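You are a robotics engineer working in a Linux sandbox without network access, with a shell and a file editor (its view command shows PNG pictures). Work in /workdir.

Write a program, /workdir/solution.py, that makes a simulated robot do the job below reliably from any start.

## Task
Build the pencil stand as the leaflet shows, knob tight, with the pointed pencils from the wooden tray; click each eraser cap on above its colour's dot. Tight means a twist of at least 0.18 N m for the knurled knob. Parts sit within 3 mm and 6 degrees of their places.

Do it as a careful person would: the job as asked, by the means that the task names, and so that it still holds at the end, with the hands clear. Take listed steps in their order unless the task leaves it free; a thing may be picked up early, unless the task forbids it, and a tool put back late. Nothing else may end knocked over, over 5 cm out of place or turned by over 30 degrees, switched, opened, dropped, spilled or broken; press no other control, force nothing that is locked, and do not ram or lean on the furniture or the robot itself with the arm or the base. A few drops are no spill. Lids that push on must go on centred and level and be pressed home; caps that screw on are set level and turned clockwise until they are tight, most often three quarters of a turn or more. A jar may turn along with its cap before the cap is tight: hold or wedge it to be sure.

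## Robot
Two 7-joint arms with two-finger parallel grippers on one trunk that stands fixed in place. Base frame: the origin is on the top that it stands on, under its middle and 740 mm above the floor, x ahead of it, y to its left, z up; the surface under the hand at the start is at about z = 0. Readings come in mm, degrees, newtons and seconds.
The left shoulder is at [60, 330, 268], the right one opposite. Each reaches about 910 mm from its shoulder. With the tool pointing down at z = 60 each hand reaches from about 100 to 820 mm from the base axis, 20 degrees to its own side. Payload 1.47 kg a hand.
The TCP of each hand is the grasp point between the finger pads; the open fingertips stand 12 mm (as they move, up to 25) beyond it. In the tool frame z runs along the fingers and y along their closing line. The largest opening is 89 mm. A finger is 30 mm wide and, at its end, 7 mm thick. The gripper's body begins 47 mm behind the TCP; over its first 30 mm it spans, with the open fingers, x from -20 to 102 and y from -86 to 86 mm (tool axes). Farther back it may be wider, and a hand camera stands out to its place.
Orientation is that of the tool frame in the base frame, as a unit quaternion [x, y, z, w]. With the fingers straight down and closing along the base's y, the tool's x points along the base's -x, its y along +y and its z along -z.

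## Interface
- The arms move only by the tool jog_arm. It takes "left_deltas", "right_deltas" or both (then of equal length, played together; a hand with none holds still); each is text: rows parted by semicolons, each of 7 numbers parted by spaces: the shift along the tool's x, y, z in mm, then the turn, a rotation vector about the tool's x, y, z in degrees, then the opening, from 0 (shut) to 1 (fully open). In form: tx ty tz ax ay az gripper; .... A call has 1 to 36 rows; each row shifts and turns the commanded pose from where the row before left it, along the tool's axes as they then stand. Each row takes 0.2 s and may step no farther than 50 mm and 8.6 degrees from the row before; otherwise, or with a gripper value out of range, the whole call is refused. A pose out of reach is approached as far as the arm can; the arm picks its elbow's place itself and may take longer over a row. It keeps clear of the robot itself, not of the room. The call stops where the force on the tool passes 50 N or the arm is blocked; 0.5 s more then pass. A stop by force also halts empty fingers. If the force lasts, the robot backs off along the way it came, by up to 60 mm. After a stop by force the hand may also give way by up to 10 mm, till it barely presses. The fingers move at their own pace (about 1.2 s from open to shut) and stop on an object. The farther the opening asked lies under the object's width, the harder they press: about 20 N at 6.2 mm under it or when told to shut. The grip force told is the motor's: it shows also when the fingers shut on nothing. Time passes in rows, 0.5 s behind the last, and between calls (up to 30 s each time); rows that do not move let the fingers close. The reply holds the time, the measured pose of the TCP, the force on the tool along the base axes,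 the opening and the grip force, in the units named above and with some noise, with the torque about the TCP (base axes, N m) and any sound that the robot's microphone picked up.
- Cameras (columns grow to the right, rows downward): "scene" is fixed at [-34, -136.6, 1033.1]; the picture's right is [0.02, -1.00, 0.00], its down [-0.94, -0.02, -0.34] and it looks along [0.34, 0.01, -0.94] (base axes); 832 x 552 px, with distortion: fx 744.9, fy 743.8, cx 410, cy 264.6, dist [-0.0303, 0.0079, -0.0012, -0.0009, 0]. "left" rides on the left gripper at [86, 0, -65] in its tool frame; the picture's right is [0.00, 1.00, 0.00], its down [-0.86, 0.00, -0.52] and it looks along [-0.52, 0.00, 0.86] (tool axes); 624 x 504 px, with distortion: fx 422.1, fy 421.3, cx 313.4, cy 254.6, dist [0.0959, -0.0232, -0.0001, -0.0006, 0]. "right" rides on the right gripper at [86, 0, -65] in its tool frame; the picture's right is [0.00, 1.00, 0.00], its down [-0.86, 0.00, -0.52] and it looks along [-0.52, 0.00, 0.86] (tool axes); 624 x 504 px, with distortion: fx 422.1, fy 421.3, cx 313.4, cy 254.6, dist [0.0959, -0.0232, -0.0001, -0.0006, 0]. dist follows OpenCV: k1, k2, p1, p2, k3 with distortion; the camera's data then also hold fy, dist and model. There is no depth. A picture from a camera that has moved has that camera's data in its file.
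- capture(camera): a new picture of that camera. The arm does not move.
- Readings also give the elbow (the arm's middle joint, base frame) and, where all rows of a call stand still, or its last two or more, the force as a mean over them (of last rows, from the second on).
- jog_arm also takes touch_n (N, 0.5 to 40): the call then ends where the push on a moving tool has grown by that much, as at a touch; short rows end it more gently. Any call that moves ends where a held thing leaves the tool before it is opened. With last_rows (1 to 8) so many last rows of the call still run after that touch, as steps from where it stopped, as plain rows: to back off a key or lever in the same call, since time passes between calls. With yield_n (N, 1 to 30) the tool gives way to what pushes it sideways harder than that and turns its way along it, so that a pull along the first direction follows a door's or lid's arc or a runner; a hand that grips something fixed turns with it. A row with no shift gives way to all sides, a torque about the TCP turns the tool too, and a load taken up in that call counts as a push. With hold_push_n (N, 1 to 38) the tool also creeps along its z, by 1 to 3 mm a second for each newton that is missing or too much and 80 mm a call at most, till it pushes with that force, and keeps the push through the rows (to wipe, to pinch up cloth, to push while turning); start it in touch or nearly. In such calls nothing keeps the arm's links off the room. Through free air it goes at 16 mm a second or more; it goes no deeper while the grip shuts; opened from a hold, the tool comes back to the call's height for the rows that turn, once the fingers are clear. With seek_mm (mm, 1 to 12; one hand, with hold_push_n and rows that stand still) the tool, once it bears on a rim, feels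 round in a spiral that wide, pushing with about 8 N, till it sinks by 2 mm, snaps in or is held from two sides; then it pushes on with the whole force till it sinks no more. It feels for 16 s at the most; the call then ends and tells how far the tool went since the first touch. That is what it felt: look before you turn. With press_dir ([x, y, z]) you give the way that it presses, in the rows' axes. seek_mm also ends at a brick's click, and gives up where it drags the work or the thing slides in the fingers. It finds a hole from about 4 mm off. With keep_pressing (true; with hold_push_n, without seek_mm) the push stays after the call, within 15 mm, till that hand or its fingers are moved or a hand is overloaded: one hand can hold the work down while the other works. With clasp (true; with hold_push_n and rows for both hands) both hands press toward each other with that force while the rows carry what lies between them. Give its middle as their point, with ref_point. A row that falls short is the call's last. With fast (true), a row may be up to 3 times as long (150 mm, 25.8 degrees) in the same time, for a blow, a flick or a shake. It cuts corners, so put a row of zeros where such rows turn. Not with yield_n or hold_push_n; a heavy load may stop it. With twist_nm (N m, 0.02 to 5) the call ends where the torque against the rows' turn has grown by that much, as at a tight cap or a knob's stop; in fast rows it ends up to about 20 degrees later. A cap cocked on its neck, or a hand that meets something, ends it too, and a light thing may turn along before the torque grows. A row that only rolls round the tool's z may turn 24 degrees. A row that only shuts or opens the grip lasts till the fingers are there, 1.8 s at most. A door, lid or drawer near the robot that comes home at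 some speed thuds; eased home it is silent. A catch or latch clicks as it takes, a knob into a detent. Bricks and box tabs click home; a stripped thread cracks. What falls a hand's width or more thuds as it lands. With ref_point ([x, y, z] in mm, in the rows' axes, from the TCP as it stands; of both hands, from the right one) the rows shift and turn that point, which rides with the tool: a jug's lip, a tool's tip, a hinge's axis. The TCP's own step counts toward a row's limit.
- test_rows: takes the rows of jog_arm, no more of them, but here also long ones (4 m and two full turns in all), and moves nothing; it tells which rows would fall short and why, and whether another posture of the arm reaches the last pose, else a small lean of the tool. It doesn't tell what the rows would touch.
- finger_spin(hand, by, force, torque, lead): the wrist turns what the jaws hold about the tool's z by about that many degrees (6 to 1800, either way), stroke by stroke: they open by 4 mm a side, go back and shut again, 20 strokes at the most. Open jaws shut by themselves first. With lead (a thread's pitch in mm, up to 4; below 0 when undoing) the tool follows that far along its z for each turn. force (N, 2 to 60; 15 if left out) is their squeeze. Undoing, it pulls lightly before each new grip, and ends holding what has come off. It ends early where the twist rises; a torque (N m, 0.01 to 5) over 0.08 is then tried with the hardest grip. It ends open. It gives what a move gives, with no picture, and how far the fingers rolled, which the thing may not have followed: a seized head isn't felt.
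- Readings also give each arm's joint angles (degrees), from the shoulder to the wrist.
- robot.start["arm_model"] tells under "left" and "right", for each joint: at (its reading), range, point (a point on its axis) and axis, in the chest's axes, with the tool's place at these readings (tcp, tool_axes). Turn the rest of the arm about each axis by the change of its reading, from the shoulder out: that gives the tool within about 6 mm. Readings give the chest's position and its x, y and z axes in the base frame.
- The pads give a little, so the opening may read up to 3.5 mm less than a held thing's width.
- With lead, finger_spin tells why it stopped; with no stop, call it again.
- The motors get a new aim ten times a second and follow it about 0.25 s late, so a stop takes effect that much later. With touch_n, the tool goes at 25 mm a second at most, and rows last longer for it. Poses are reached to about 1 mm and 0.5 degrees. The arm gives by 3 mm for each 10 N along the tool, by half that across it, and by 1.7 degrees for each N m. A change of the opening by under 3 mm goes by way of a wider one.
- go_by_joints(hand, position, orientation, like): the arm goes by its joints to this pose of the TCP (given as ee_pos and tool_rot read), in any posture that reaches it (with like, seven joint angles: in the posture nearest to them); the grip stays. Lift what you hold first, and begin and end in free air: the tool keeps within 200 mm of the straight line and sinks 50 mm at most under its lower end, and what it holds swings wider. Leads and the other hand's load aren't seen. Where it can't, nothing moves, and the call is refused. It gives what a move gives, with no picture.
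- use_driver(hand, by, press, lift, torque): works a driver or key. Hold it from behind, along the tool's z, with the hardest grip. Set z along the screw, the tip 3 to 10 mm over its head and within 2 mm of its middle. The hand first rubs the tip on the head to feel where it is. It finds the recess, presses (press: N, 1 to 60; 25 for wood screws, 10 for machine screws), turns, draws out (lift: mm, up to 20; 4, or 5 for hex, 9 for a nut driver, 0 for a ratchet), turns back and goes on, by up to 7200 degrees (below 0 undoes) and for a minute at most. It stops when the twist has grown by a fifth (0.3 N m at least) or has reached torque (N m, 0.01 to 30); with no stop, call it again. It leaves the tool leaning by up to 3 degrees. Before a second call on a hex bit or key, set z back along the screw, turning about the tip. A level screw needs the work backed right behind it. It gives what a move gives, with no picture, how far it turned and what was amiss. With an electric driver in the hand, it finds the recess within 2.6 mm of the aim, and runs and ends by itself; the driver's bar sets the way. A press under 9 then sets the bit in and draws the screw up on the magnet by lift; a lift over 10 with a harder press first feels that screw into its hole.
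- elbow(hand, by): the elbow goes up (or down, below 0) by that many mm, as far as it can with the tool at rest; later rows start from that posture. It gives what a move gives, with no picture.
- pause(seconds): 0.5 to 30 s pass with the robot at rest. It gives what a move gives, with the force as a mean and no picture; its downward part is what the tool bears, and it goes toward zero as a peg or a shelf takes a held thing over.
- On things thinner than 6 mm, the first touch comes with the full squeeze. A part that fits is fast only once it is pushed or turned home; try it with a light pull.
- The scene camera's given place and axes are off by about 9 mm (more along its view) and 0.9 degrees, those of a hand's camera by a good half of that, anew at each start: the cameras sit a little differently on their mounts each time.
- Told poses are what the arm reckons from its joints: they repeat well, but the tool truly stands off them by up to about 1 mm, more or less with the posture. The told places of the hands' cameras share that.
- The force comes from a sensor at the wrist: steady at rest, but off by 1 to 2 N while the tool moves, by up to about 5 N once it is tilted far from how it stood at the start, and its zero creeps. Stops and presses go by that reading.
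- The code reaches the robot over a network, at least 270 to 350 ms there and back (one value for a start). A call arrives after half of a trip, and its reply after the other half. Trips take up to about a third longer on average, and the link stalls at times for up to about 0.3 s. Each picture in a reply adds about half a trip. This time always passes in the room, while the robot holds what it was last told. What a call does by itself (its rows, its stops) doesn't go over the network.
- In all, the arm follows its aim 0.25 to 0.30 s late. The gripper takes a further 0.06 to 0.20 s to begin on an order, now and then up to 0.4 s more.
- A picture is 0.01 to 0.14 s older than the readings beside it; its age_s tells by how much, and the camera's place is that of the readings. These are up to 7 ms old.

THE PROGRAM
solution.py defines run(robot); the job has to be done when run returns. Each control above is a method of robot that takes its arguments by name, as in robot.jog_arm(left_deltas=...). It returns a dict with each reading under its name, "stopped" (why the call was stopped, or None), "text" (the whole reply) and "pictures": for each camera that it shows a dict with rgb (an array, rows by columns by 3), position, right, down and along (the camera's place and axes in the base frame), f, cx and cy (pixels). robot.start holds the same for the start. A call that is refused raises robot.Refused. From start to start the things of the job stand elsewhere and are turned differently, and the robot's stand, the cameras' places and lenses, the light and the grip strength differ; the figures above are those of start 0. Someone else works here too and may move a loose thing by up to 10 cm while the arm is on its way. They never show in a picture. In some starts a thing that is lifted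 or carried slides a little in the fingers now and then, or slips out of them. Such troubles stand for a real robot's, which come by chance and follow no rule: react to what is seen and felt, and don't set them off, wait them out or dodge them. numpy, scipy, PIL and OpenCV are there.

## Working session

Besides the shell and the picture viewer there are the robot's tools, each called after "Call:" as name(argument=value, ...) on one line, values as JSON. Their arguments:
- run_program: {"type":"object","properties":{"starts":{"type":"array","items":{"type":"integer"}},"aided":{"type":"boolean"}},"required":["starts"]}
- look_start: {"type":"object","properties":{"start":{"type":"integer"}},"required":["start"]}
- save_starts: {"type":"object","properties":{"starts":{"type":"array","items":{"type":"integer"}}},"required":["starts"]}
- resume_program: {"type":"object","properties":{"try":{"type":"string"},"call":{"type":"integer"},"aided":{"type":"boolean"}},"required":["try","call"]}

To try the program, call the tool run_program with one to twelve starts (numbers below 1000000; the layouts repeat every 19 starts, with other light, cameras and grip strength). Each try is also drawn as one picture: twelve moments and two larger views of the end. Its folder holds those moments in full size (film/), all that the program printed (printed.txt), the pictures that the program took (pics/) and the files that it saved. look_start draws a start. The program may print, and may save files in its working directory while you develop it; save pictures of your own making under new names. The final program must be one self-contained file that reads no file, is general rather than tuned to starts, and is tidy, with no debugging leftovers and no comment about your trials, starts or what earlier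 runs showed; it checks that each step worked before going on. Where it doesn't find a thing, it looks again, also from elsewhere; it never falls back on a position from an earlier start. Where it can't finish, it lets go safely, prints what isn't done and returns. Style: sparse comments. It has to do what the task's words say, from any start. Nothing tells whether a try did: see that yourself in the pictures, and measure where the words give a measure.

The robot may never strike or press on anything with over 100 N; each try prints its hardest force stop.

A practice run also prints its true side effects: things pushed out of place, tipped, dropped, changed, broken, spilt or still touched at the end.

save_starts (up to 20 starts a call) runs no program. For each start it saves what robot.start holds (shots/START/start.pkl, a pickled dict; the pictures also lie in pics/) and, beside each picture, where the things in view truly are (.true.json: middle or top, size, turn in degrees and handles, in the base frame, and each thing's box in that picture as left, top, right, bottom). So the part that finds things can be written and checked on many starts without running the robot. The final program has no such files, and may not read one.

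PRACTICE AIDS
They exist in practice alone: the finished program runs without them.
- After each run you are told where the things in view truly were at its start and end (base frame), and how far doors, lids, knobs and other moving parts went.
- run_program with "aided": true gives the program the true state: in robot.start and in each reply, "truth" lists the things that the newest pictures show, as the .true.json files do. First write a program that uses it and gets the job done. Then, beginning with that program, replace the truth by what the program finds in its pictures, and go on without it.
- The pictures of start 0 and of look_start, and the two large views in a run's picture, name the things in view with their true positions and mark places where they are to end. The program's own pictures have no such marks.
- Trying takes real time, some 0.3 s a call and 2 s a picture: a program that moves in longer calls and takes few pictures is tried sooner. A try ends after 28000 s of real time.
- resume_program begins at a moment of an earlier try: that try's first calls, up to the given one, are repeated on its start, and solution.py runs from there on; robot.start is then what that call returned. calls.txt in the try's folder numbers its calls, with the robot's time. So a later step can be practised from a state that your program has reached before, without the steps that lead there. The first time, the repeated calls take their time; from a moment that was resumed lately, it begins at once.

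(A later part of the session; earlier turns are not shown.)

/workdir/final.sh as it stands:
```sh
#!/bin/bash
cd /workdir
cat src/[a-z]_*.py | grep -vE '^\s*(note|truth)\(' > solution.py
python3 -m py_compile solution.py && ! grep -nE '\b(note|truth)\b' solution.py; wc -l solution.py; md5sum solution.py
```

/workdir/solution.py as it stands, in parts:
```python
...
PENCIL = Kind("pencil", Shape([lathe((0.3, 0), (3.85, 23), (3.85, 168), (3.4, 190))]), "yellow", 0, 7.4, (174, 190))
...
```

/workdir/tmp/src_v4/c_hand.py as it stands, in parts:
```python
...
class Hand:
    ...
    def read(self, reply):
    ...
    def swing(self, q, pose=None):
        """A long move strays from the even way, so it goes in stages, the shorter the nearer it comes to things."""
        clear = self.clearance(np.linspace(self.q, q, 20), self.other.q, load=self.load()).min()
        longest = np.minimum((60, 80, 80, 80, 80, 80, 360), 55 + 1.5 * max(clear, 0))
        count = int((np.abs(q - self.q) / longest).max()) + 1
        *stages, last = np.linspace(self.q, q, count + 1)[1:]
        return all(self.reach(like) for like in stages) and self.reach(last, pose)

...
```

```bash
cd /workdir && cat src/a_head.py src/j_job.py
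```

```text
"""Builds the pencil stand. Lengths are in mm and angles in degrees, in the base frame."""
from contextlib import suppress
from functools import lru_cache

import cv2
import numpy as np
from scipy.optimize import least_squares
from scipy.sparse.csgraph import dijkstra
from scipy.spatial.transform import Rotation

UP = np.array([0.0, 0.0, 1.0])
FULL_GAP = 88.8
CAMERA_PLACE, CAMERA_PITCH = np.array([86.0, 0.0, -65.0]), 31.2
CAMERA_AXES = Rotation.from_euler("zy", [90, -CAMERA_PITCH], degrees=True).as_matrix()


class Trouble(Exception):
    """A step can't go on as planned."""


class Blocked(Trouble):
    """The arm doesn't get to a pose."""


class Dropped(Trouble):
    """The held part has left the fingers."""


def vec(*values):
    return np.array(values, float)


def unit(v):
    return v / (np.linalg.norm(v, axis=-1, keepdims=True) + 1e-12)


def wrap(angle, period=360.0):
    return (angle + period / 2) % period - period / 2


def towards(angle):
    a = np.radians(angle)
    return np.stack([np.cos(a), np.sin(a), 0 * a], -1)


def bearing(v):
    return np.degrees(np.arctan2(v[..., 1], v[..., 0]))


def grid(*ranges):
    return np.array(np.meshgrid(*ranges), float).reshape(len(ranges), -1)


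def at_height(p, z):
    return vec(p[0], p[1], z)


def turned(rotvec):
    return Rotation.from_rotvec(rotvec, degrees=True).as_matrix()


def rotvec_of(matrix):
    return Rotation.from_matrix(matrix).as_rotvec(degrees=True)


def tool_axes(heading, lean=0.0):
    """The camera stands towards the heading; the fingers lean that way from straight down."""
    heading, lean = np.broadcast_arrays(np.asarray(heading, float), np.radians(lean))
    ahead, sin, cos = towards(heading), np.sin(lean)[..., None], np.cos(lean)[..., None]
    x, z = ahead * cos + UP * sin, ahead * sin - UP * cos
    return np.stack([x, np.cross(z, x), z], -1)


class Pose:
    """A place with its axes as columns, or an array of such."""

    def __init__(self, p, axes=np.eye(3)):
        self.p, self.axes = np.array(p, float), axes

    @classmethod
    def upright(cls, p, yaw=0.0):
        return cls(p, turned(np.multiply.outer(yaw, UP)))

    @property
    def yaw(self):
        return bearing(self.axes[..., 0])

    @property
    def tilt(self):
        return np.degrees(np.arccos(np.clip(self.axes[..., 2, 2], -1, 1)))

    def __call__(self, points):
        return self.p + points @ self.axes.T

    def __mul__(self, inner):
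        return Pose(self.p + (self.axes @ inner.p[..., None])[..., 0], self.axes @ inner.axes)

    def __getitem__(self, k):
        return Pose(np.broadcast_to(self.p, self.axes.shape[:-1])[k], self.axes[k])

    def inverse(self):
        back = np.swapaxes(self.axes, -1, -2)
        return Pose(-(back @ self.p[..., None])[..., 0], back)

    def raised(self, by):
        return Pose(self.p + by * UP, self.axes)

    def nudged(self, delta):
        return Pose(self.p + delta[:3], turned(delta[3:]) @ self.axes)


# ---------------------------------------------------------------- the job

PECKS = np.vstack([np.zeros(3), ring(1.3, 0, count=6)[[0, 3, 1, 4, 2, 5]], ring(2.4, 0, count=9, first=20)])
GUIDE_TOP, PENCIL_FOOT, CAP_DEPTH = 80.0, 17.5, 11.6
TIGHT = 0.27


class Builder(Picker):
    """The leaflet's steps."""

    def __init__(self, robot):
        super().__init__(robot)
        self.guide = None

    def mount(self, kind, seat, insert):
        """Takes the part to its seat and inserts it, till a picture shows it there."""
        for failures in range(6):
            plan = None
            try:
                plan = self.take(kind, seat)
                hand = plan.hand
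                with suppress(Blocked):
                    for _ in range(1 if kind is PENCIL else 2):
                        hand.go((plan.goal * hand.held.inverse()).raised(seat.rise))
                        view, hand.snapped = hand.look(), False
                        if not self.steady(view) or insert(plan, view):
                            break
                        hand.slide((plan.goal * hand.held.inverse()).raised(seat.rise))
                if hand.holding:
                    if failures:
                        hand.setbacks.append(plan.goal * hand.held.inverse())
                    self.put_down(hand)
                    continue
            except Dropped:
                hand = next(hand for hand in self.hands if hand.holding)
                hand.holding = None
                note("DROPPED", hand.now.p, hand.part().p)
                hand.set_fingers(hand.grip_gap + 8)
                hand.slide(hand.aim.raised(30))
            last = kind.middle(hand.part())
            if plan and np.linalg.norm((last - plan.goal.p)[:2]) < 30 and self.confirm(hand, kind, plan.goal):
                return
            self.lose(kind, last)
            self.traces[kind] = last
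        raise Trouble(f"the {kind.name} doesn't go on")

    def lower(self, hand, goal, entry, home, force):
        """Lowers the held part till it snaps in or touches less than home above its goal; off a rim it tries beside."""
        tool = goal * hand.held.inverse()
        hand.slide(tool.raised(entry + 4))
        tool.p += at_height(goal.p - hand.part().p, 0)
        height = entry + 1
        for attempt, offset in enumerate(PECKS):
            aside = Pose(tool.p + offset, tool.axes)
            hand.slide(aside.raised(height + 3))
            untouched = hand.slide(aside.raised(-5), step=3 if height > 20 else 2, touch_n=force)
            height = hand.part().p[2] - goal.p[2]
            if home < height < entry - 20:
                hand.press(8, 6.0)
                height = hand.part().p[2] - goal.p[2]
            note("lowered", offset, hand.part().p - goal.p, untouched, hand.snapped)
            if hand.snapped or height < home + min(0.4 * attempt, 1.2):
                return hand.snapped or not untouched
            hand.slide(hand.aim.raised(3))
        return False

    def feed(self, hand, goal):
        """Feeds the held pencil through the guide disc and tells whether it ends at the depth of its socket.

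        It may hang askew, so the hole is also felt for on both sides; circling with the point in the hole centres it.
        """
        def sink(aside):
            untouched = hand.slide(Pose(tool.p + aside - 8 * UP, tool.axes), step=3, touch_n=2.5)
            note("sunk", aside, hand.part().p - goal.p, untouched)
            return np.nan if untouched else hand.part().p[2] - goal.p[2]

        tool, entry = goal * hand.held.inverse(), GUIDE_TOP - PENCIL_FOOT
        hand.slide(tool.raised(entry + 8))
        tool.p += at_height(goal.p - hand.part().p, 0)
        across = tool.axes[:, 1]
        for sway in np.outer((0, 6, -6, 12, -12), np.cross(UP, across)):
            hand.slide(Pose(tool.p + sway, tool.axes).raised(entry + 8))
            height = sink(sway)
            if not height > entry - 4:
                break
            hand.slide(hand.aim.raised(8))
        for aside in np.outer((0, 0, 1.6, -1.6, 0, 0.8, -0.8), across):
            if not 9 < height < entry - 12:
                break
            hand.slide(Pose(tool.p + aside, tool.axes).raised(height + 1.8))
            hand.circle(5)
            height = sink(aside)
        return -2.8 < height <= 9

    def find_top(self, view, foot):
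        """The middle of the eraser's top, if the picture shows that of a pencil standing at foot."""
        for score, pose in search([view], ERASER, [Pose(foot + UP * (PENCIL.height - 6))], 8):
            pose, support = fit([view], ERASER, pose, (1.5, 1.5, 0, 0, 0, 0), reaches=(3, 2))
            hue, saturation, _ = (np.median(view.at(layer, ERASER.cover(view, pose, 0.7))) for layer in view.hsv())
            note("top", score, support, pose.p - foot, hue, saturation); truth("", PENCIL, Pose((pose.p + foot) / 2 - 92 * UP))
            if score > 0.3 and support > 0.55 and 10 < hue < 25 and 0.25 < saturation < 0.85:
                return pose.raised(6).p
        return None

    def shows_seated(self, view, kind, goal):
        if kind is PENCIL:
            return self.find_top(view, goal.p) is not None
        play, sway = (2.5, 5) if kind in CAPS else (0.7, 0)
        for _, near in search([view], kind.shape, [goal], sway):
            pose, support = fit([view], kind.shape, near, (play, play, 2, 0, 0, 3 if kind.period else 0), reaches=(6, 3, 2))
            colour = colouring([view], kind, pose)
            note("check", kind.name, pose.p - goal.p, wrap(pose.yaw - goal.yaw), "support", support, "colour", colour); truth("placed", kind, goal)
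            return support > 0.35 and colour > 0.25 and abs(pose.p[2] - goal.p[2]) < 3
        return False

    def confirm(self, hand, kind, goal):
        """Whether the part is seen in its place, from where the hand is or else from two other sides."""
        views = [hand.look()]
        while not self.shows_seated(views[-1], kind, goal):
            if len(views) == 3:
                return False
            views.append(self.look_at(hand, goal(UP * kind.height), 190, 45, unlike=[view.tool for view in views]))
        return True

    def stack(self, kind, z):
        def insert(plan, _):
            if not self.lower(plan.hand, plan.goal, STUD_TOP - z, 7, 5):
                return False
            self.release(plan.hand, STUD_TOP + 15 - z)
            return True

        self.mount(kind, Seat(self, z * UP, np.arange(0, 360, kind.period or 15), STUD_TOP - z, ["post"]), insert)
        if kind.radius > 50:
            self.room.put("discs", self.base.p, 57, z + 14)
        self.room.put("post", self.base.p, 16, STUD_TOP)

    def screw_knob(self):
        def insert(plan, _):
            hand = plan.hand
            if not self.lower(hand, plan.goal, 10, 9.2, 5):
                return False
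            hand.holding = None
            for _ in range(5):
                hand.read(self.robot.finger_spin(hand=hand.side, by=1440, force=15, torque=TIGHT, lead=1.25))
                hand.aim, hand.opening = hand.now, hand.gap
                tight = "twist" in hand.stopped
                if tight:
                    break
                # The fingers must stay above the collar, or they drag the guide disc round with it.
                hand.slide(Pose(at_height(hand.aim.p, plan.goal.p[2] + 7.5 + fingertip(KNOB.width)), hand.aim.axes))
            hand.slide(hand.aim.raised(45))
            if not tight:
                raise Trouble("the knob doesn't get tight")
            return True

        self.mount(KNOB, Seat(self, 114 * UP, np.arange(0, 360, 15), 10, ["post"], square=True), insert)
        self.room.put("post", self.base.p, 16, 130)
        self.room.put("pin", self.base.p, 4, 139)

    def measure_guide(self):
        """The stand may have turned along with the knob, so what follows goes by the guide disc's holes."""
        hand, views = self.right, []
        for _ in range(2):
            views.append(self.look_at(hand, self.base.p + GUIDE_TOP * UP, 250, 25, unlike=[view.tool for view in views]))
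        turns = [self.base_for(hand) * Pose.upright(68 * UP, yaw) for yaw in range(-28, 30, 2)]
        for _, near in search(views, GUIDE.shape, turns, 8)[:1]:
            pose, support = fit(views, GUIDE.shape, near, (1.5, 1.5, 0.7, 0, 0, 3), reaches=(6, 3, 2))
            self.guide = self.base_for(hand).inverse() * pose
            note("guide", self.guide.p, self.guide.yaw, support); truth("", GUIDE, pose)
            if support > 0.3:
                return
        raise Trouble("the guide disc's holes aren't seen")

    def socket(self, colour):
        """Where the point of the pencil at that colour's dot belongs, in the frame of the stand's base."""
        return at_height(self.guide(HOLE_CIRCLE * towards(self.bearings[colour])), PENCIL_FOOT)

    def push_sign(self):
        def insert(plan, _):
            if not self.lower(plan.hand, plan.goal, 9, 4, 6):
                return False
            plan.hand.press(8)
            self.release(plan.hand, 50)
            return True

        self.mount(SIGN, Seat(self, at_height(self.guide.p, 130), self.guide.yaw + vec(0, 180), 9, ["post", "pin"]), insert)
        self.room.put_box("pin", self.base * self.guide.raised(17), vec(19, 3, 85))

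    def stand_pencil(self):
        def insert(plan, _):
            if not self.feed(plan.hand, plan.goal):
                return False
            self.release(plan.hand, 35)
            return True

        empty = [colour for colour in COLOURS if f"{colour} pencil" not in self.room.cylinders]
        colour = max(empty, key=lambda colour: np.linalg.norm(self.base(self.socket(colour)) - self.right.chain.shoulder))
        self.mount(PENCIL, Seat(self, self.socket(colour), np.arange(0, 360, 15), GUIDE_TOP - PENCIL_FOOT), insert)
        self.room.put(f"{colour} pencil", self.base(self.socket(colour)), 8, PENCIL_FOOT + PENCIL.height + 2)

    def check_pencil(self, colour):
        """Stands a pencil at the dot again if none is seen there and a loose one is found."""
        hand = min(self.hands, key=lambda hand: hand.parked)
        foot = self.base_for(hand)(self.socket(colour))
        try:
            if self.confirm(hand, PENCIL, Pose(foot)):
                return
            self.lose(PENCIL, foot)
            self.traces[PENCIL] = foot
            self.locate(PENCIL)
        except Trouble:
            return
        self.room.drop(f"{colour} pencil")
        self.stand_pencil()

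    def click_cap(self, kind):
        def insert(plan, view):
            hand = plan.hand
            foot, hover, posture = self.base_for(hand)(self.socket(kind.tone)), hand.aim, hand.q
            top, tools = foot + PENCIL.height * UP, [view.tool]
            # A nearly level look doesn't tell how far off the eraser is.
            seen = self.find_top(view, foot) if unit(view.camera()[0] - top)[2] > 0.4 else None
            while seen is None and len(tools) < 3:
                view = self.look_at(hand, top, 150, 35, unlike=tools[1:])
                seen, tools = self.find_top(view, foot), [*tools, view.tool]
            if len(tools) > 1:
                hand.go(hover, posture)
                if not self.steady(hand.look()):
                    return False
            plan.goal = Pose((top if seen is None else seen) - CAP_DEPTH * UP, plan.goal.axes)
            if not self.lower(hand, plan.goal, CAP_DEPTH, 4, 6):
                return False
            if not hand.snapped:
                hand.press(11)
            if not hand.snapped and hand.part().p[2] < plan.goal.p[2] - 4:
                return False
            self.release(hand, 45)
            return True

        self.check_pencil(kind.tone)
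        place, spins = self.socket(kind.tone) + UP * (PENCIL.height - CAP_DEPTH), np.arange(0, 360, 15)
        self.mount(kind, Seat(self, place, spins, CAP_DEPTH, [f"{kind.tone} pencil"], 12.0 * (spins % 180 != 0)), insert)
        self.room.put(f"{kind.tone} pencil", self.base(place), 11, place[2] + kind.height + 2)

    def steps(self):
        """Each step's name, with the function and the arguments that do it."""
        stacked = (SOCKET, BASE_TOP), (SPACER, 42.0), (GUIDE, 68.0), (COLLAR, 94.0)
        return [("finding the kit", self.explore),
                *[(kind.name, self.stack, kind, z) for kind, z in stacked],
                ("knob", self.screw_knob), ("finding the holes", self.measure_guide), ("sign", self.push_sign),
                *[(f"pencil {number}", self.stand_pencil) for number in range(1, 7)],
                *[(kind.name, self.click_cap, kind) for kind in CAPS]]

    def attempt(self, step, *arguments):
        try:
            step(*arguments)
        except (Trouble, self.robot.Refused) as trouble:
            print(f"Trouble: {trouble}.")
            self.refuted.clear()
            self.withdraw()
            return False
        return True

    def build(self):
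        """Gives the names of the steps that fail twice or can't follow; the caps don't depend on each other."""
        undone, stuck = [], False
        for name, step, *arguments in self.steps():
            if stuck or not any(self.attempt(step, *arguments) for _ in range(2)):
                undone.append(name)
                stuck = stuck or step != self.click_cap
        return undone

    def withdraw(self):
        """Sets down what is still held and takes the hands away."""
        for hand in self.hands:
            with suppress(Trouble):
                if hand.holding:
                    self.put_down(hand)
            with suppress(Trouble):
                if hand.holding:
                    hand.slide(hand.aim.raised(-hand.now.p[2]), step=4, touch_n=3)
                    self.release(hand, HOVER)
            hand.holding = None
        for hand in self.hands:
            with suppress(Trouble):
                self.park(hand)


def run(robot):
    job = Builder(robot)
    undone = job.build()
    job.withdraw()
    print(f"Not done: {', '.join(undone)}." if undone else "The pencil stand is built.")
```

```bash
cd /workdir && cat src/h_grip.py
```

```text
# ---------------------------------------------------------------- taking parts

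HOVER = 58.0
ANY_LEAN = 0, -20, 20, -35, 35, -50, 50


def grasps(kind, pose, floor, leans, askew):
    """Tool poses for gripping the part, how wide it is there, and a cost for each pose.

    On a lying part the fingers close across it, or turned from that by askew.
    """
    low, high = kind.band
    point, rim, slope = pose(UP * (low + high) / 2), 4, np.eye(3)
    if pose.tilt < 20:
        width, depth, slope = kind.width, (high - low) / 2, turned(pose.tilt * unit(np.cross(UP, pose.axes[:, 2])))
        turn, lean, aside, shy = grid(np.arange(0, 360, 180 if kind is SIGN else 15), leans, (0, -7, 7), (0, 0.45))
        heading, cost = pose.yaw + turn, np.abs(lean - leans[0]) / 2
        if kind in CAPS:
            # Across its wedge's edges a cap can also be held higher up, clear of the peg board.
            skew = np.abs(wrap(turn - 90, 180))
            point, cost = point + np.outer(7.5 * (shy > 0) * (skew < 20), UP), cost + skew / 15
    elif kind is PENCIL and point[2] < 20:
        turn, lean, aside, shy, along = grid((0, 180), (0, -12, 12, -23, 23), 0, 0, (0, -42, 42))
        point, width, depth = kind.middle(pose) + np.outer(along, pose.axes[:, 2]), kind.width, 2.5
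        heading, cost = bearing(pose.axes[:, 2]) + turn, np.abs(lean) / 2 + np.abs(along) / 10
    else:
        width, way = 2 * kind.radius, bearing(pose.axes[:, 2]) + askew
        if askew:
            ends = (pose(kind.shape.vertices) - kind.middle(pose)) @ towards(way + 90)
            point, width = kind.middle(pose) + towards(way + 90) * (ends.min() + ends.max()) / 2, np.ptp(ends)
        depth, rim = min(point[2] - floor - 1.5, 7), 1
        turn, lean, aside, shy = grid((0, 180), (-35, -25, -12, 0, 12, 25, 35, 45, 55), (0, -4, 4, -9, 9, -13, 13), 0)
        heading, cost = way + turn, 15.0 * (np.abs(aside) > 9)
    sin, cos, depth = np.abs(np.sin(np.radians(lean))), np.cos(np.radians(lean)), depth * (1 - shy)
    inward = np.clip(0.45 * depth / (sin + 1e-6), 4.5, 15) + aside
    beyond = (depth - inward * sin) / cos
    local = np.c_[(inward - 15) * np.where(lean < 0, -1, 1), 0 * lean, fingertip(width) - beyond]
    tools = Pose(point, slope @ tool_axes(heading, lean)) * Pose(-local)
    good = (inward > rim) & (beyond > 0.5)
    return tools[good], width, (cost + np.abs(aside) + 25 * shy)[good]


class Seat:
    """A place on the stand, with the turns that a part may have there; it enters from that far above.

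    If square, the tool's axis must be the part's.
    """

    def __init__(self, cell, place, spins, entry, skip=(), costs=0.0, square=False):
        self.cell, self.place, self.spins, self.square = cell, place, np.array(spins, float), square
        self.costs, self.rise = costs + 0 * self.spins, entry + 26
        self.skip, self.floor = ["unseen", "base", "discs", *skip], None

    def poses(self, hand):
        return self.cell.base_for(hand) * Pose.upright(np.tile(self.place, (len(self.spins), 1)), self.spins), self.costs


class Clearing:
    """Free places on the table where a part may rest with these axes, turned any way."""

    square, rise, skip, floor = False, HOVER, ["unseen"], 0.0

    def __init__(self, cell, kind, axes):
        rest = kind.rest(axes)
        x, y, yaw = grid(np.arange(170, 500, 25), cell.base.p[1] + np.arange(-200, 330, 25), np.arange(0, 360, 30))
        poses = Pose.upright(np.c_[x, y, 0 * x], yaw) * rest
        points = poses.p[:, None] + poses.axes[:, None, :, 2] * np.linspace(0, kind.height, 9)[:, None]
        skip = ["unseen", kind.name, kind.name + " hub"]
        free = cell.room.distance(points @ np.diag((1, 1, 0, 0))[:3], skip, floor=0) - kind.radius
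        costs = np.maximum(70 - free, 0) / 2 + np.hypot(x - 330, y) / 25
        best = [k for k in np.argsort(costs)[:96] if free[k] > 3]
        self.goals, self.costs = poses[best], costs[best]

    def poses(self, hand):
        inward = unit(at_height(hand.chain.shoulder, 0) - self.goals.p)
        return self.goals, self.costs - 8 * (self.goals.axes[:, :, 2] * inward).sum(1)


class Notch:
    """The place in the tray from which the last pencil was taken."""

    square, rise, skip, floor = False, HOVER, ["unseen", "pencils", "tray"], 0.0

    def __init__(self, cell):
        self.pencil = cell.notch

    def poses(self, hand):
        if not self.pencil:
            return None, np.zeros(0)
        both = Pose([(0, 0, 0), PENCIL.height * UP], turned([(0, 0, 0), (180, 0, 0)]))
        return self.pencil * both, vec(0, 3)


class Plan:
    """How a hand takes a part, and the seat and the pose in which it is to end."""

    def __init__(self, cost, hand, tool, width, opening, seat, goal):
        self.cost, self.hand, self.tool, self.width, self.opening = cost, hand, tool, width, opening
        self.seat, self.goal = seat, goal


class Picker(Cell):
    """Finds, takes and puts down parts."""

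    def rate(self, hand, tools, rise, **options):
        """A cost for the hand's standing at each pose and that far above it; infinite where it can't."""
        _, first, same = np.unique(np.round(np.c_[tools.p, 50 * tools.axes.reshape(-1, 9)]), axis=0,
                                   return_index=True, return_inverse=True)
        q, ease, clear = hand.postures(tools[first], **options)
        good = (ease > 0) & (clear > 0)
        if good.any():
            above, reached = hand.chain.solve(tools[first][good].raised(rise), q[good])
            ease[good] = np.where(reached, np.minimum(ease[good], hand.chain.ease(above)), -99)
        cost = np.maximum(20 - ease, 0) / 2 + 2 * np.maximum(6 - clear, 0) ** 1.5 + np.maximum(15 - clear, 0) / 3
        cost += np.abs(q[:, 6]) / 60 + np.abs(q[:, 4]) / 15 + hand.dislike(tools[first])
        return np.where((ease > 0) & (clear > 0), cost, np.inf)[same.ravel()]

    def choose(self, kind, pose, seat, hands, askew=0):
        floor = max((z for z in self.levels(pose.p) if z < pose(kind.shape.vertices)[:, 2].min() + 4), default=0.0)
        tools, width, costs = grasps(kind, pose, floor, kind.leans if isinstance(seat, Seat) else ANY_LEAN, askew)
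        if not len(costs) or (kind is PENCIL and kind.middle(pose)[2] < 20 and isinstance(seat, Seat)):
            return None
        if seat.square:
            grips = pose.inverse() * tools
            costs[(grips.tilt < 179) | (np.hypot(*grips.p[:, :2].T) > 0.5)] = np.inf
        best, skip = None, [kind.name, kind.name + " hub", "unseen", "pencils"]
        costs += 10 * np.maximum(2 - self.room.distance(carried(hand_spheres(width), tools.p, tools.axes), skip, floor), 0)
        for hand in hands:
            rates = [self.rate(hand, tools, HOVER, gap=width + spare, skip=skip, floor=floor) + extra
                     for spare, extra in ((15, 0), (6, 6))]
            picks = costs + np.min(rates, 0)
            order = [k for k in np.argsort(picks)[:60] if np.isfinite(picks[k])]
            goals, extra = seat.poses(hand)
            if not order or not len(extra):
                continue
            i, j = grid(order, range(len(extra))).astype(int)
            ends = goals[j] * (pose.inverse() * tools[i])
            options = dict(skip=[*seat.skip, kind.name, kind.name + " hub"], floor=seat.floor)
            total = picks[i] + extra[j] + self.rate(hand, ends, seat.rise, gap=width + 8, **options) + 4 * hand.parked
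            k = total.argmin()
            if total[k] < (best.cost if best else np.inf):
                opening = width + (15 if rates[0][i[k]] <= rates[1][i[k]] else 6)
                best = Plan(total[k], hand, tools[i[k]], width, opening, seat, goals[j[k]])
        return best

    def plan(self, kind, pose, seat, hands):
        """A way to the seat, else to a place from which the part may be taken better."""
        plan = self.choose(kind, pose, seat, hands)
        if not plan or plan.cost > 25:
            plan = self.choose(kind, pose, seat, self.hands)
        if kind is PENCIL:
            plan = plan or self.choose(kind, pose, Notch(self), self.hands)
        else:
            # What lies upside down is turned over in two goes.
            sideways = [turned((90 - pose.tilt) * unit(np.cross(UP, pose.axes[:, 2]))) @ pose.axes] * int(pose.tilt > 120)
            for axes in (np.eye(3), *sideways):
                plan = plan or self.choose(kind, pose, Clearing(self, kind, axes), self.hands)
            for askew in (0, 90, 15, -15, 75, -75, 30, -30, 60, -60, 45, -45):
                plan = plan or self.choose(kind, pose, Clearing(self, kind, pose.axes), self.hands, askew)
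        note("plan", plan and (plan.hand.side, type(plan.seat).__name__, round(plan.cost, 1)))
        return plan

    def sight(self, views, kind, near):
        """The part's pose if the pictures show it near the expected one, standing or fallen."""
        middle, fallen = kind.middle(near), near.tilt > 20
        if kind is PENCIL:
            return next((pose for pose in self.pointed_pencils(views[-1]) if np.linalg.norm(kind.middle(pose) - middle) < 14), None)
        score, pose = self.recognise(views, kind, middle, 14, fallen)
        if score < 0.75 or fallen:
            other = self.recognise(views, kind, middle, 14, not fallen)
            score, pose = other if other[0] > score + 0.12 * (len(views) < 2) else (score, pose)
        note("sight", kind.name, len(views), score, pose and (pose.p, pose.tilt))
        if kind.radius > 50 and 0.15 < score < 0.7:
            return propped(views, kind, pose) or (pose if score > 0.42 else None)
        return pose if score > 0.42 else None

    def refine(self, views, kind, pose):
        spin = 8 if kind.period or pose.tilt > 20 else 0
        rise = 0 if kind is PENCIL and pose.p[2] < 20 else 0.4 * len(views) ** 2
        roll = 8 if kind in CAPS and pose.tilt > 20 and len(views) > 1 else 0
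        pose, support = fit(views, kind.shape, pose, (3, 3, rise, roll, roll, spin), reaches=(6, 3, 2))
        note("refined", kind.name, kind.middle(pose), pose.yaw, pose.tilt, support); truth("", kind, pose)
        return pose if support > 0.3 else None

    def inspect(self, kind, pose, plan):
        """Looks at the part closely, from another side than that of the planned grip; if need be, from a second one."""
        middle = kind.middle(pose)
        tools = [view.tool for view in self.doubts(kind, middle)] + ([plan.tool] if plan else [])
        hand = plan.hand if plan else self.nearest(middle)
        distance, period = (260, 180) if kind is PENCIL else (170 + 1.5 * kind.radius, 360)
        self.use(hand).set_fingers(FULL_GAP)
        for pitch in (14, 20) if kind is PENCIL else (42, 28):
            self.views.append(self.look_at(hand, middle, distance, pitch, unlike=tools, period=period))
            seen = self.sight(self.views[-1:], kind, pose)
            if seen:
                self.traces[kind] = kind.middle(seen)
                return self.refine(self.views[-1:], kind, seen) or seen
            if not self.views[-1].at(self.views[-1].mask(kind.tone), kind.shape.cover(self.views[-1], pose, 0)).any():
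                break
            tools.append(self.views[-1].tool)
        return None

    def hover(self, kind, pose, seat, hand):
        """Plans a grip and takes a picture from above it; without one, it looks whether the peg board has moved."""
        self.put(kind, pose)
        plan = self.plan(kind, pose, seat, [hand])
        if plan:
            self.use(plan.hand).set_fingers(plan.opening)
            plan.hand.go(plan.tool.raised(HOVER))
            self.views.append(plan.hand.look())
        else:
            self.views.append(self.look_at(hand, pose.p, 330, 14, unlike=[self.views[-1].tool]))
            self.spot_board(self.views[-1:])
        return plan

    def approach(self, kind, seat):
        """Brings a hand over the part, looking at it from two sides; gives the plan and the part's pose."""
        for _ in range(8):
            pose = self.locate(kind)
            seen = self.inspect(kind, pose, self.choose(kind, pose, seat, self.hands))
            first = self.views[-1]
            for _ in range(3):
                if not seen:
                    break
                plan = self.hover(kind, seen, seat, first.hand)
                views = [first, self.views[-1]]
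                again = self.sight(views, kind, seen) if kind.falls else seen
                exact = plan and again and kind.lies_alike(again, seen) and self.refine(views, kind, seen)
                if exact and np.linalg.norm(kind.middle(exact) - kind.middle(seen)) < 5:
                    self.put(kind, exact)
                    turn = rotvec_of(exact.axes @ seen.axes.T)[2]
                    plan.tool = Pose.upright(kind.middle(exact), turn) * Pose(-kind.middle(seen)) * plan.tool
                    return plan, exact
                seen = again and self.refine(views, kind, again)
            self.lose(kind, kind.middle(pose))
            self.stale[kind] -= 1
        raise Trouble(f"no hand can take the {kind.name}")

    def grip(self, plan, kind, pose):
        """Goes down from above the part and closes on it; tells whether the hand holds it."""
        hand = plan.hand
        clear = max(kind.height if pose.tilt < 20 else 0, 12) + 4
        flat = kind is PENCIL and pose.p[2] < 20
        arrived = hand.slide(plan.tool.raised(clear)) and hand.slide(plan.tool.raised(-4 * flat), step=3, touch_n=5 - 2 * flat)
        if arrived or np.linalg.norm(hand.now.p - plan.tool.p) < (3 if flat else 1.5):
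            hand.set_fingers(0)
            note("gripped", hand.gap, plan.width, hand.now.p - plan.tool.p)
            if min(plan.width, kind.width) - min(4, kind.width / 2) < hand.gap < plan.width + 2:
                hand.holding, hand.grip_gap, hand.lay = kind, hand.gap, pose.axes if pose.tilt > 20 else np.eye(3)
                hand.held = Pose((hand.now.inverse() * pose).p * (1, 0, 1), (plan.tool.inverse() * pose).axes)
                self.remove(kind)
                if kind is PENCIL:
                    self.taken.append((kind.middle(pose), len(self.views)))
                    if not flat and abs(pose.axes[:, 2] @ self.tray.axes[:, 1]) < 0.02:
                        self.notch = pose
                return True
            hand.set_fingers(plan.opening)
        hand.setbacks.append(plan.tool)
        hand.slide(plan.tool.raised(HOVER))
        return False

    def steady(self, view):
        """Whether the picture shows the held part where it was in the fingers."""
        hand, kind = view.hand, view.hand.holding
        if kind is PENCIL:
            truth("held", kind, hand.part(), hand)
            return True
        part, vertices = hand.part(), kind.shape.vertices
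        pose, support = fit([view], kind.shape, part, (3, 1, 3, 1, 4, 1 if kind.period else 0),
                            reaches=(10, 5, 2.5, 2), frame=hand.now.axes)
        shifts = np.linalg.norm(view.project(pose(vertices)) - view.project(part(vertices)), axis=1)
        shift = np.mean(shifts / [view.scale(p) for p in part(vertices)])
        note("in hand", (hand.now.inverse() * pose).p - hand.held.p, "shift", shift, "support", support, hand.gap)
        truth("held", kind, hand.part(), hand)
        return shift < 2 and support > 0.3

    def take(self, kind, seat):
        """Takes the part in a grip that suits the seat, and gives the plan for that."""
        for _ in range(7):
            try:
                plan, pose = self.approach(kind, seat)
            except Blocked:
                continue
            if self.grip(plan, kind, pose):
                plan.hand.slide(plan.tool.raised(HOVER))
                if self.steady(plan.hand.look()) and plan.seat is seat:
                    return plan
                self.put_down(plan.hand, None if plan.seat is seat else plan.goal)
        raise Trouble(f"the {kind.name} couldn't be gripped")

    def free_place(self, hand):
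        """A pose in which the hand can set down what it holds."""
        for place in [Notch(self)] * (hand.holding is PENCIL) + [Clearing(self, hand.holding, hand.lay)]:
            goals, costs = place.poses(hand)
            if len(costs):
                costs = costs + self.rate(hand, goals * hand.held.inverse(), HOVER, gap=hand.gap + 8, skip=place.skip, floor=-2)
            if np.isfinite(costs).any():
                return goals[costs.argmin()]
        raise Trouble(f"there is no room to put the {hand.holding.name} down")

    def put_down(self, hand, goal=None):
        """Sets the held part down, at a free place unless one is given."""
        kind = hand.holding
        for _ in range(4):
            goal = goal or self.free_place(hand)
            tool = goal * hand.held.inverse()
            note("PUT DOWN", kind.middle(goal), goal.tilt)
            try:
                hand.go(tool.raised(HOVER))
            except Blocked:
                goal = None
                continue
            hand.slide(tool.raised(-1 if kind is PENCIL else -3), step=3, touch_n=3)
            self.release(hand, HOVER)
            self.stale[kind] = len(self.views)
            self.put(kind, goal)
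            return
        raise Trouble(f"there is no way to put the {kind.name} down")

    def release(self, hand, rise):
        hand.holding = None
        hand.set_fingers(hand.gap + 8)
        hand.slide(hand.aim.raised(rise))
```

```bash
cd /workdir && python3 - <<'E'
p='src/c_hand.py'
s=open(p).read()
old="""        longest = np.minimum((60, 80, 80, 80, 80, 80, 360), 55 + 1.5 * max(clear, 0))
"""
new="""        swept = 2 if self.holding is PENCIL else 1
        longest = np.minimum((60, 80, 80, 80, 80, 80, 360), (55 + 1.5 * max(clear, 0)) / swept)
"""
assert old in s
open(p,'w').write(s.replace(old,new))
E
./final.sh && cp solution.py final_v5.py && cp -r src tmp/src_v5 && diff final_v4.py final_v5.py
```

```text
1926 solution.py
1ed30fea840600ebb3f8ab5facf1a622  solution.py
391c391,392
<         longest = np.minimum((60, 80, 80, 80, 80, 80, 360), 55 + 1.5 * max(clear, 0))
---
>         swept = 2 if self.holding is PENCIL else 1
>         longest = np.minimum((60, 80, 80, 80, 80, 80, 360), (55 + 1.5 * max(clear, 0)) / swept)
```

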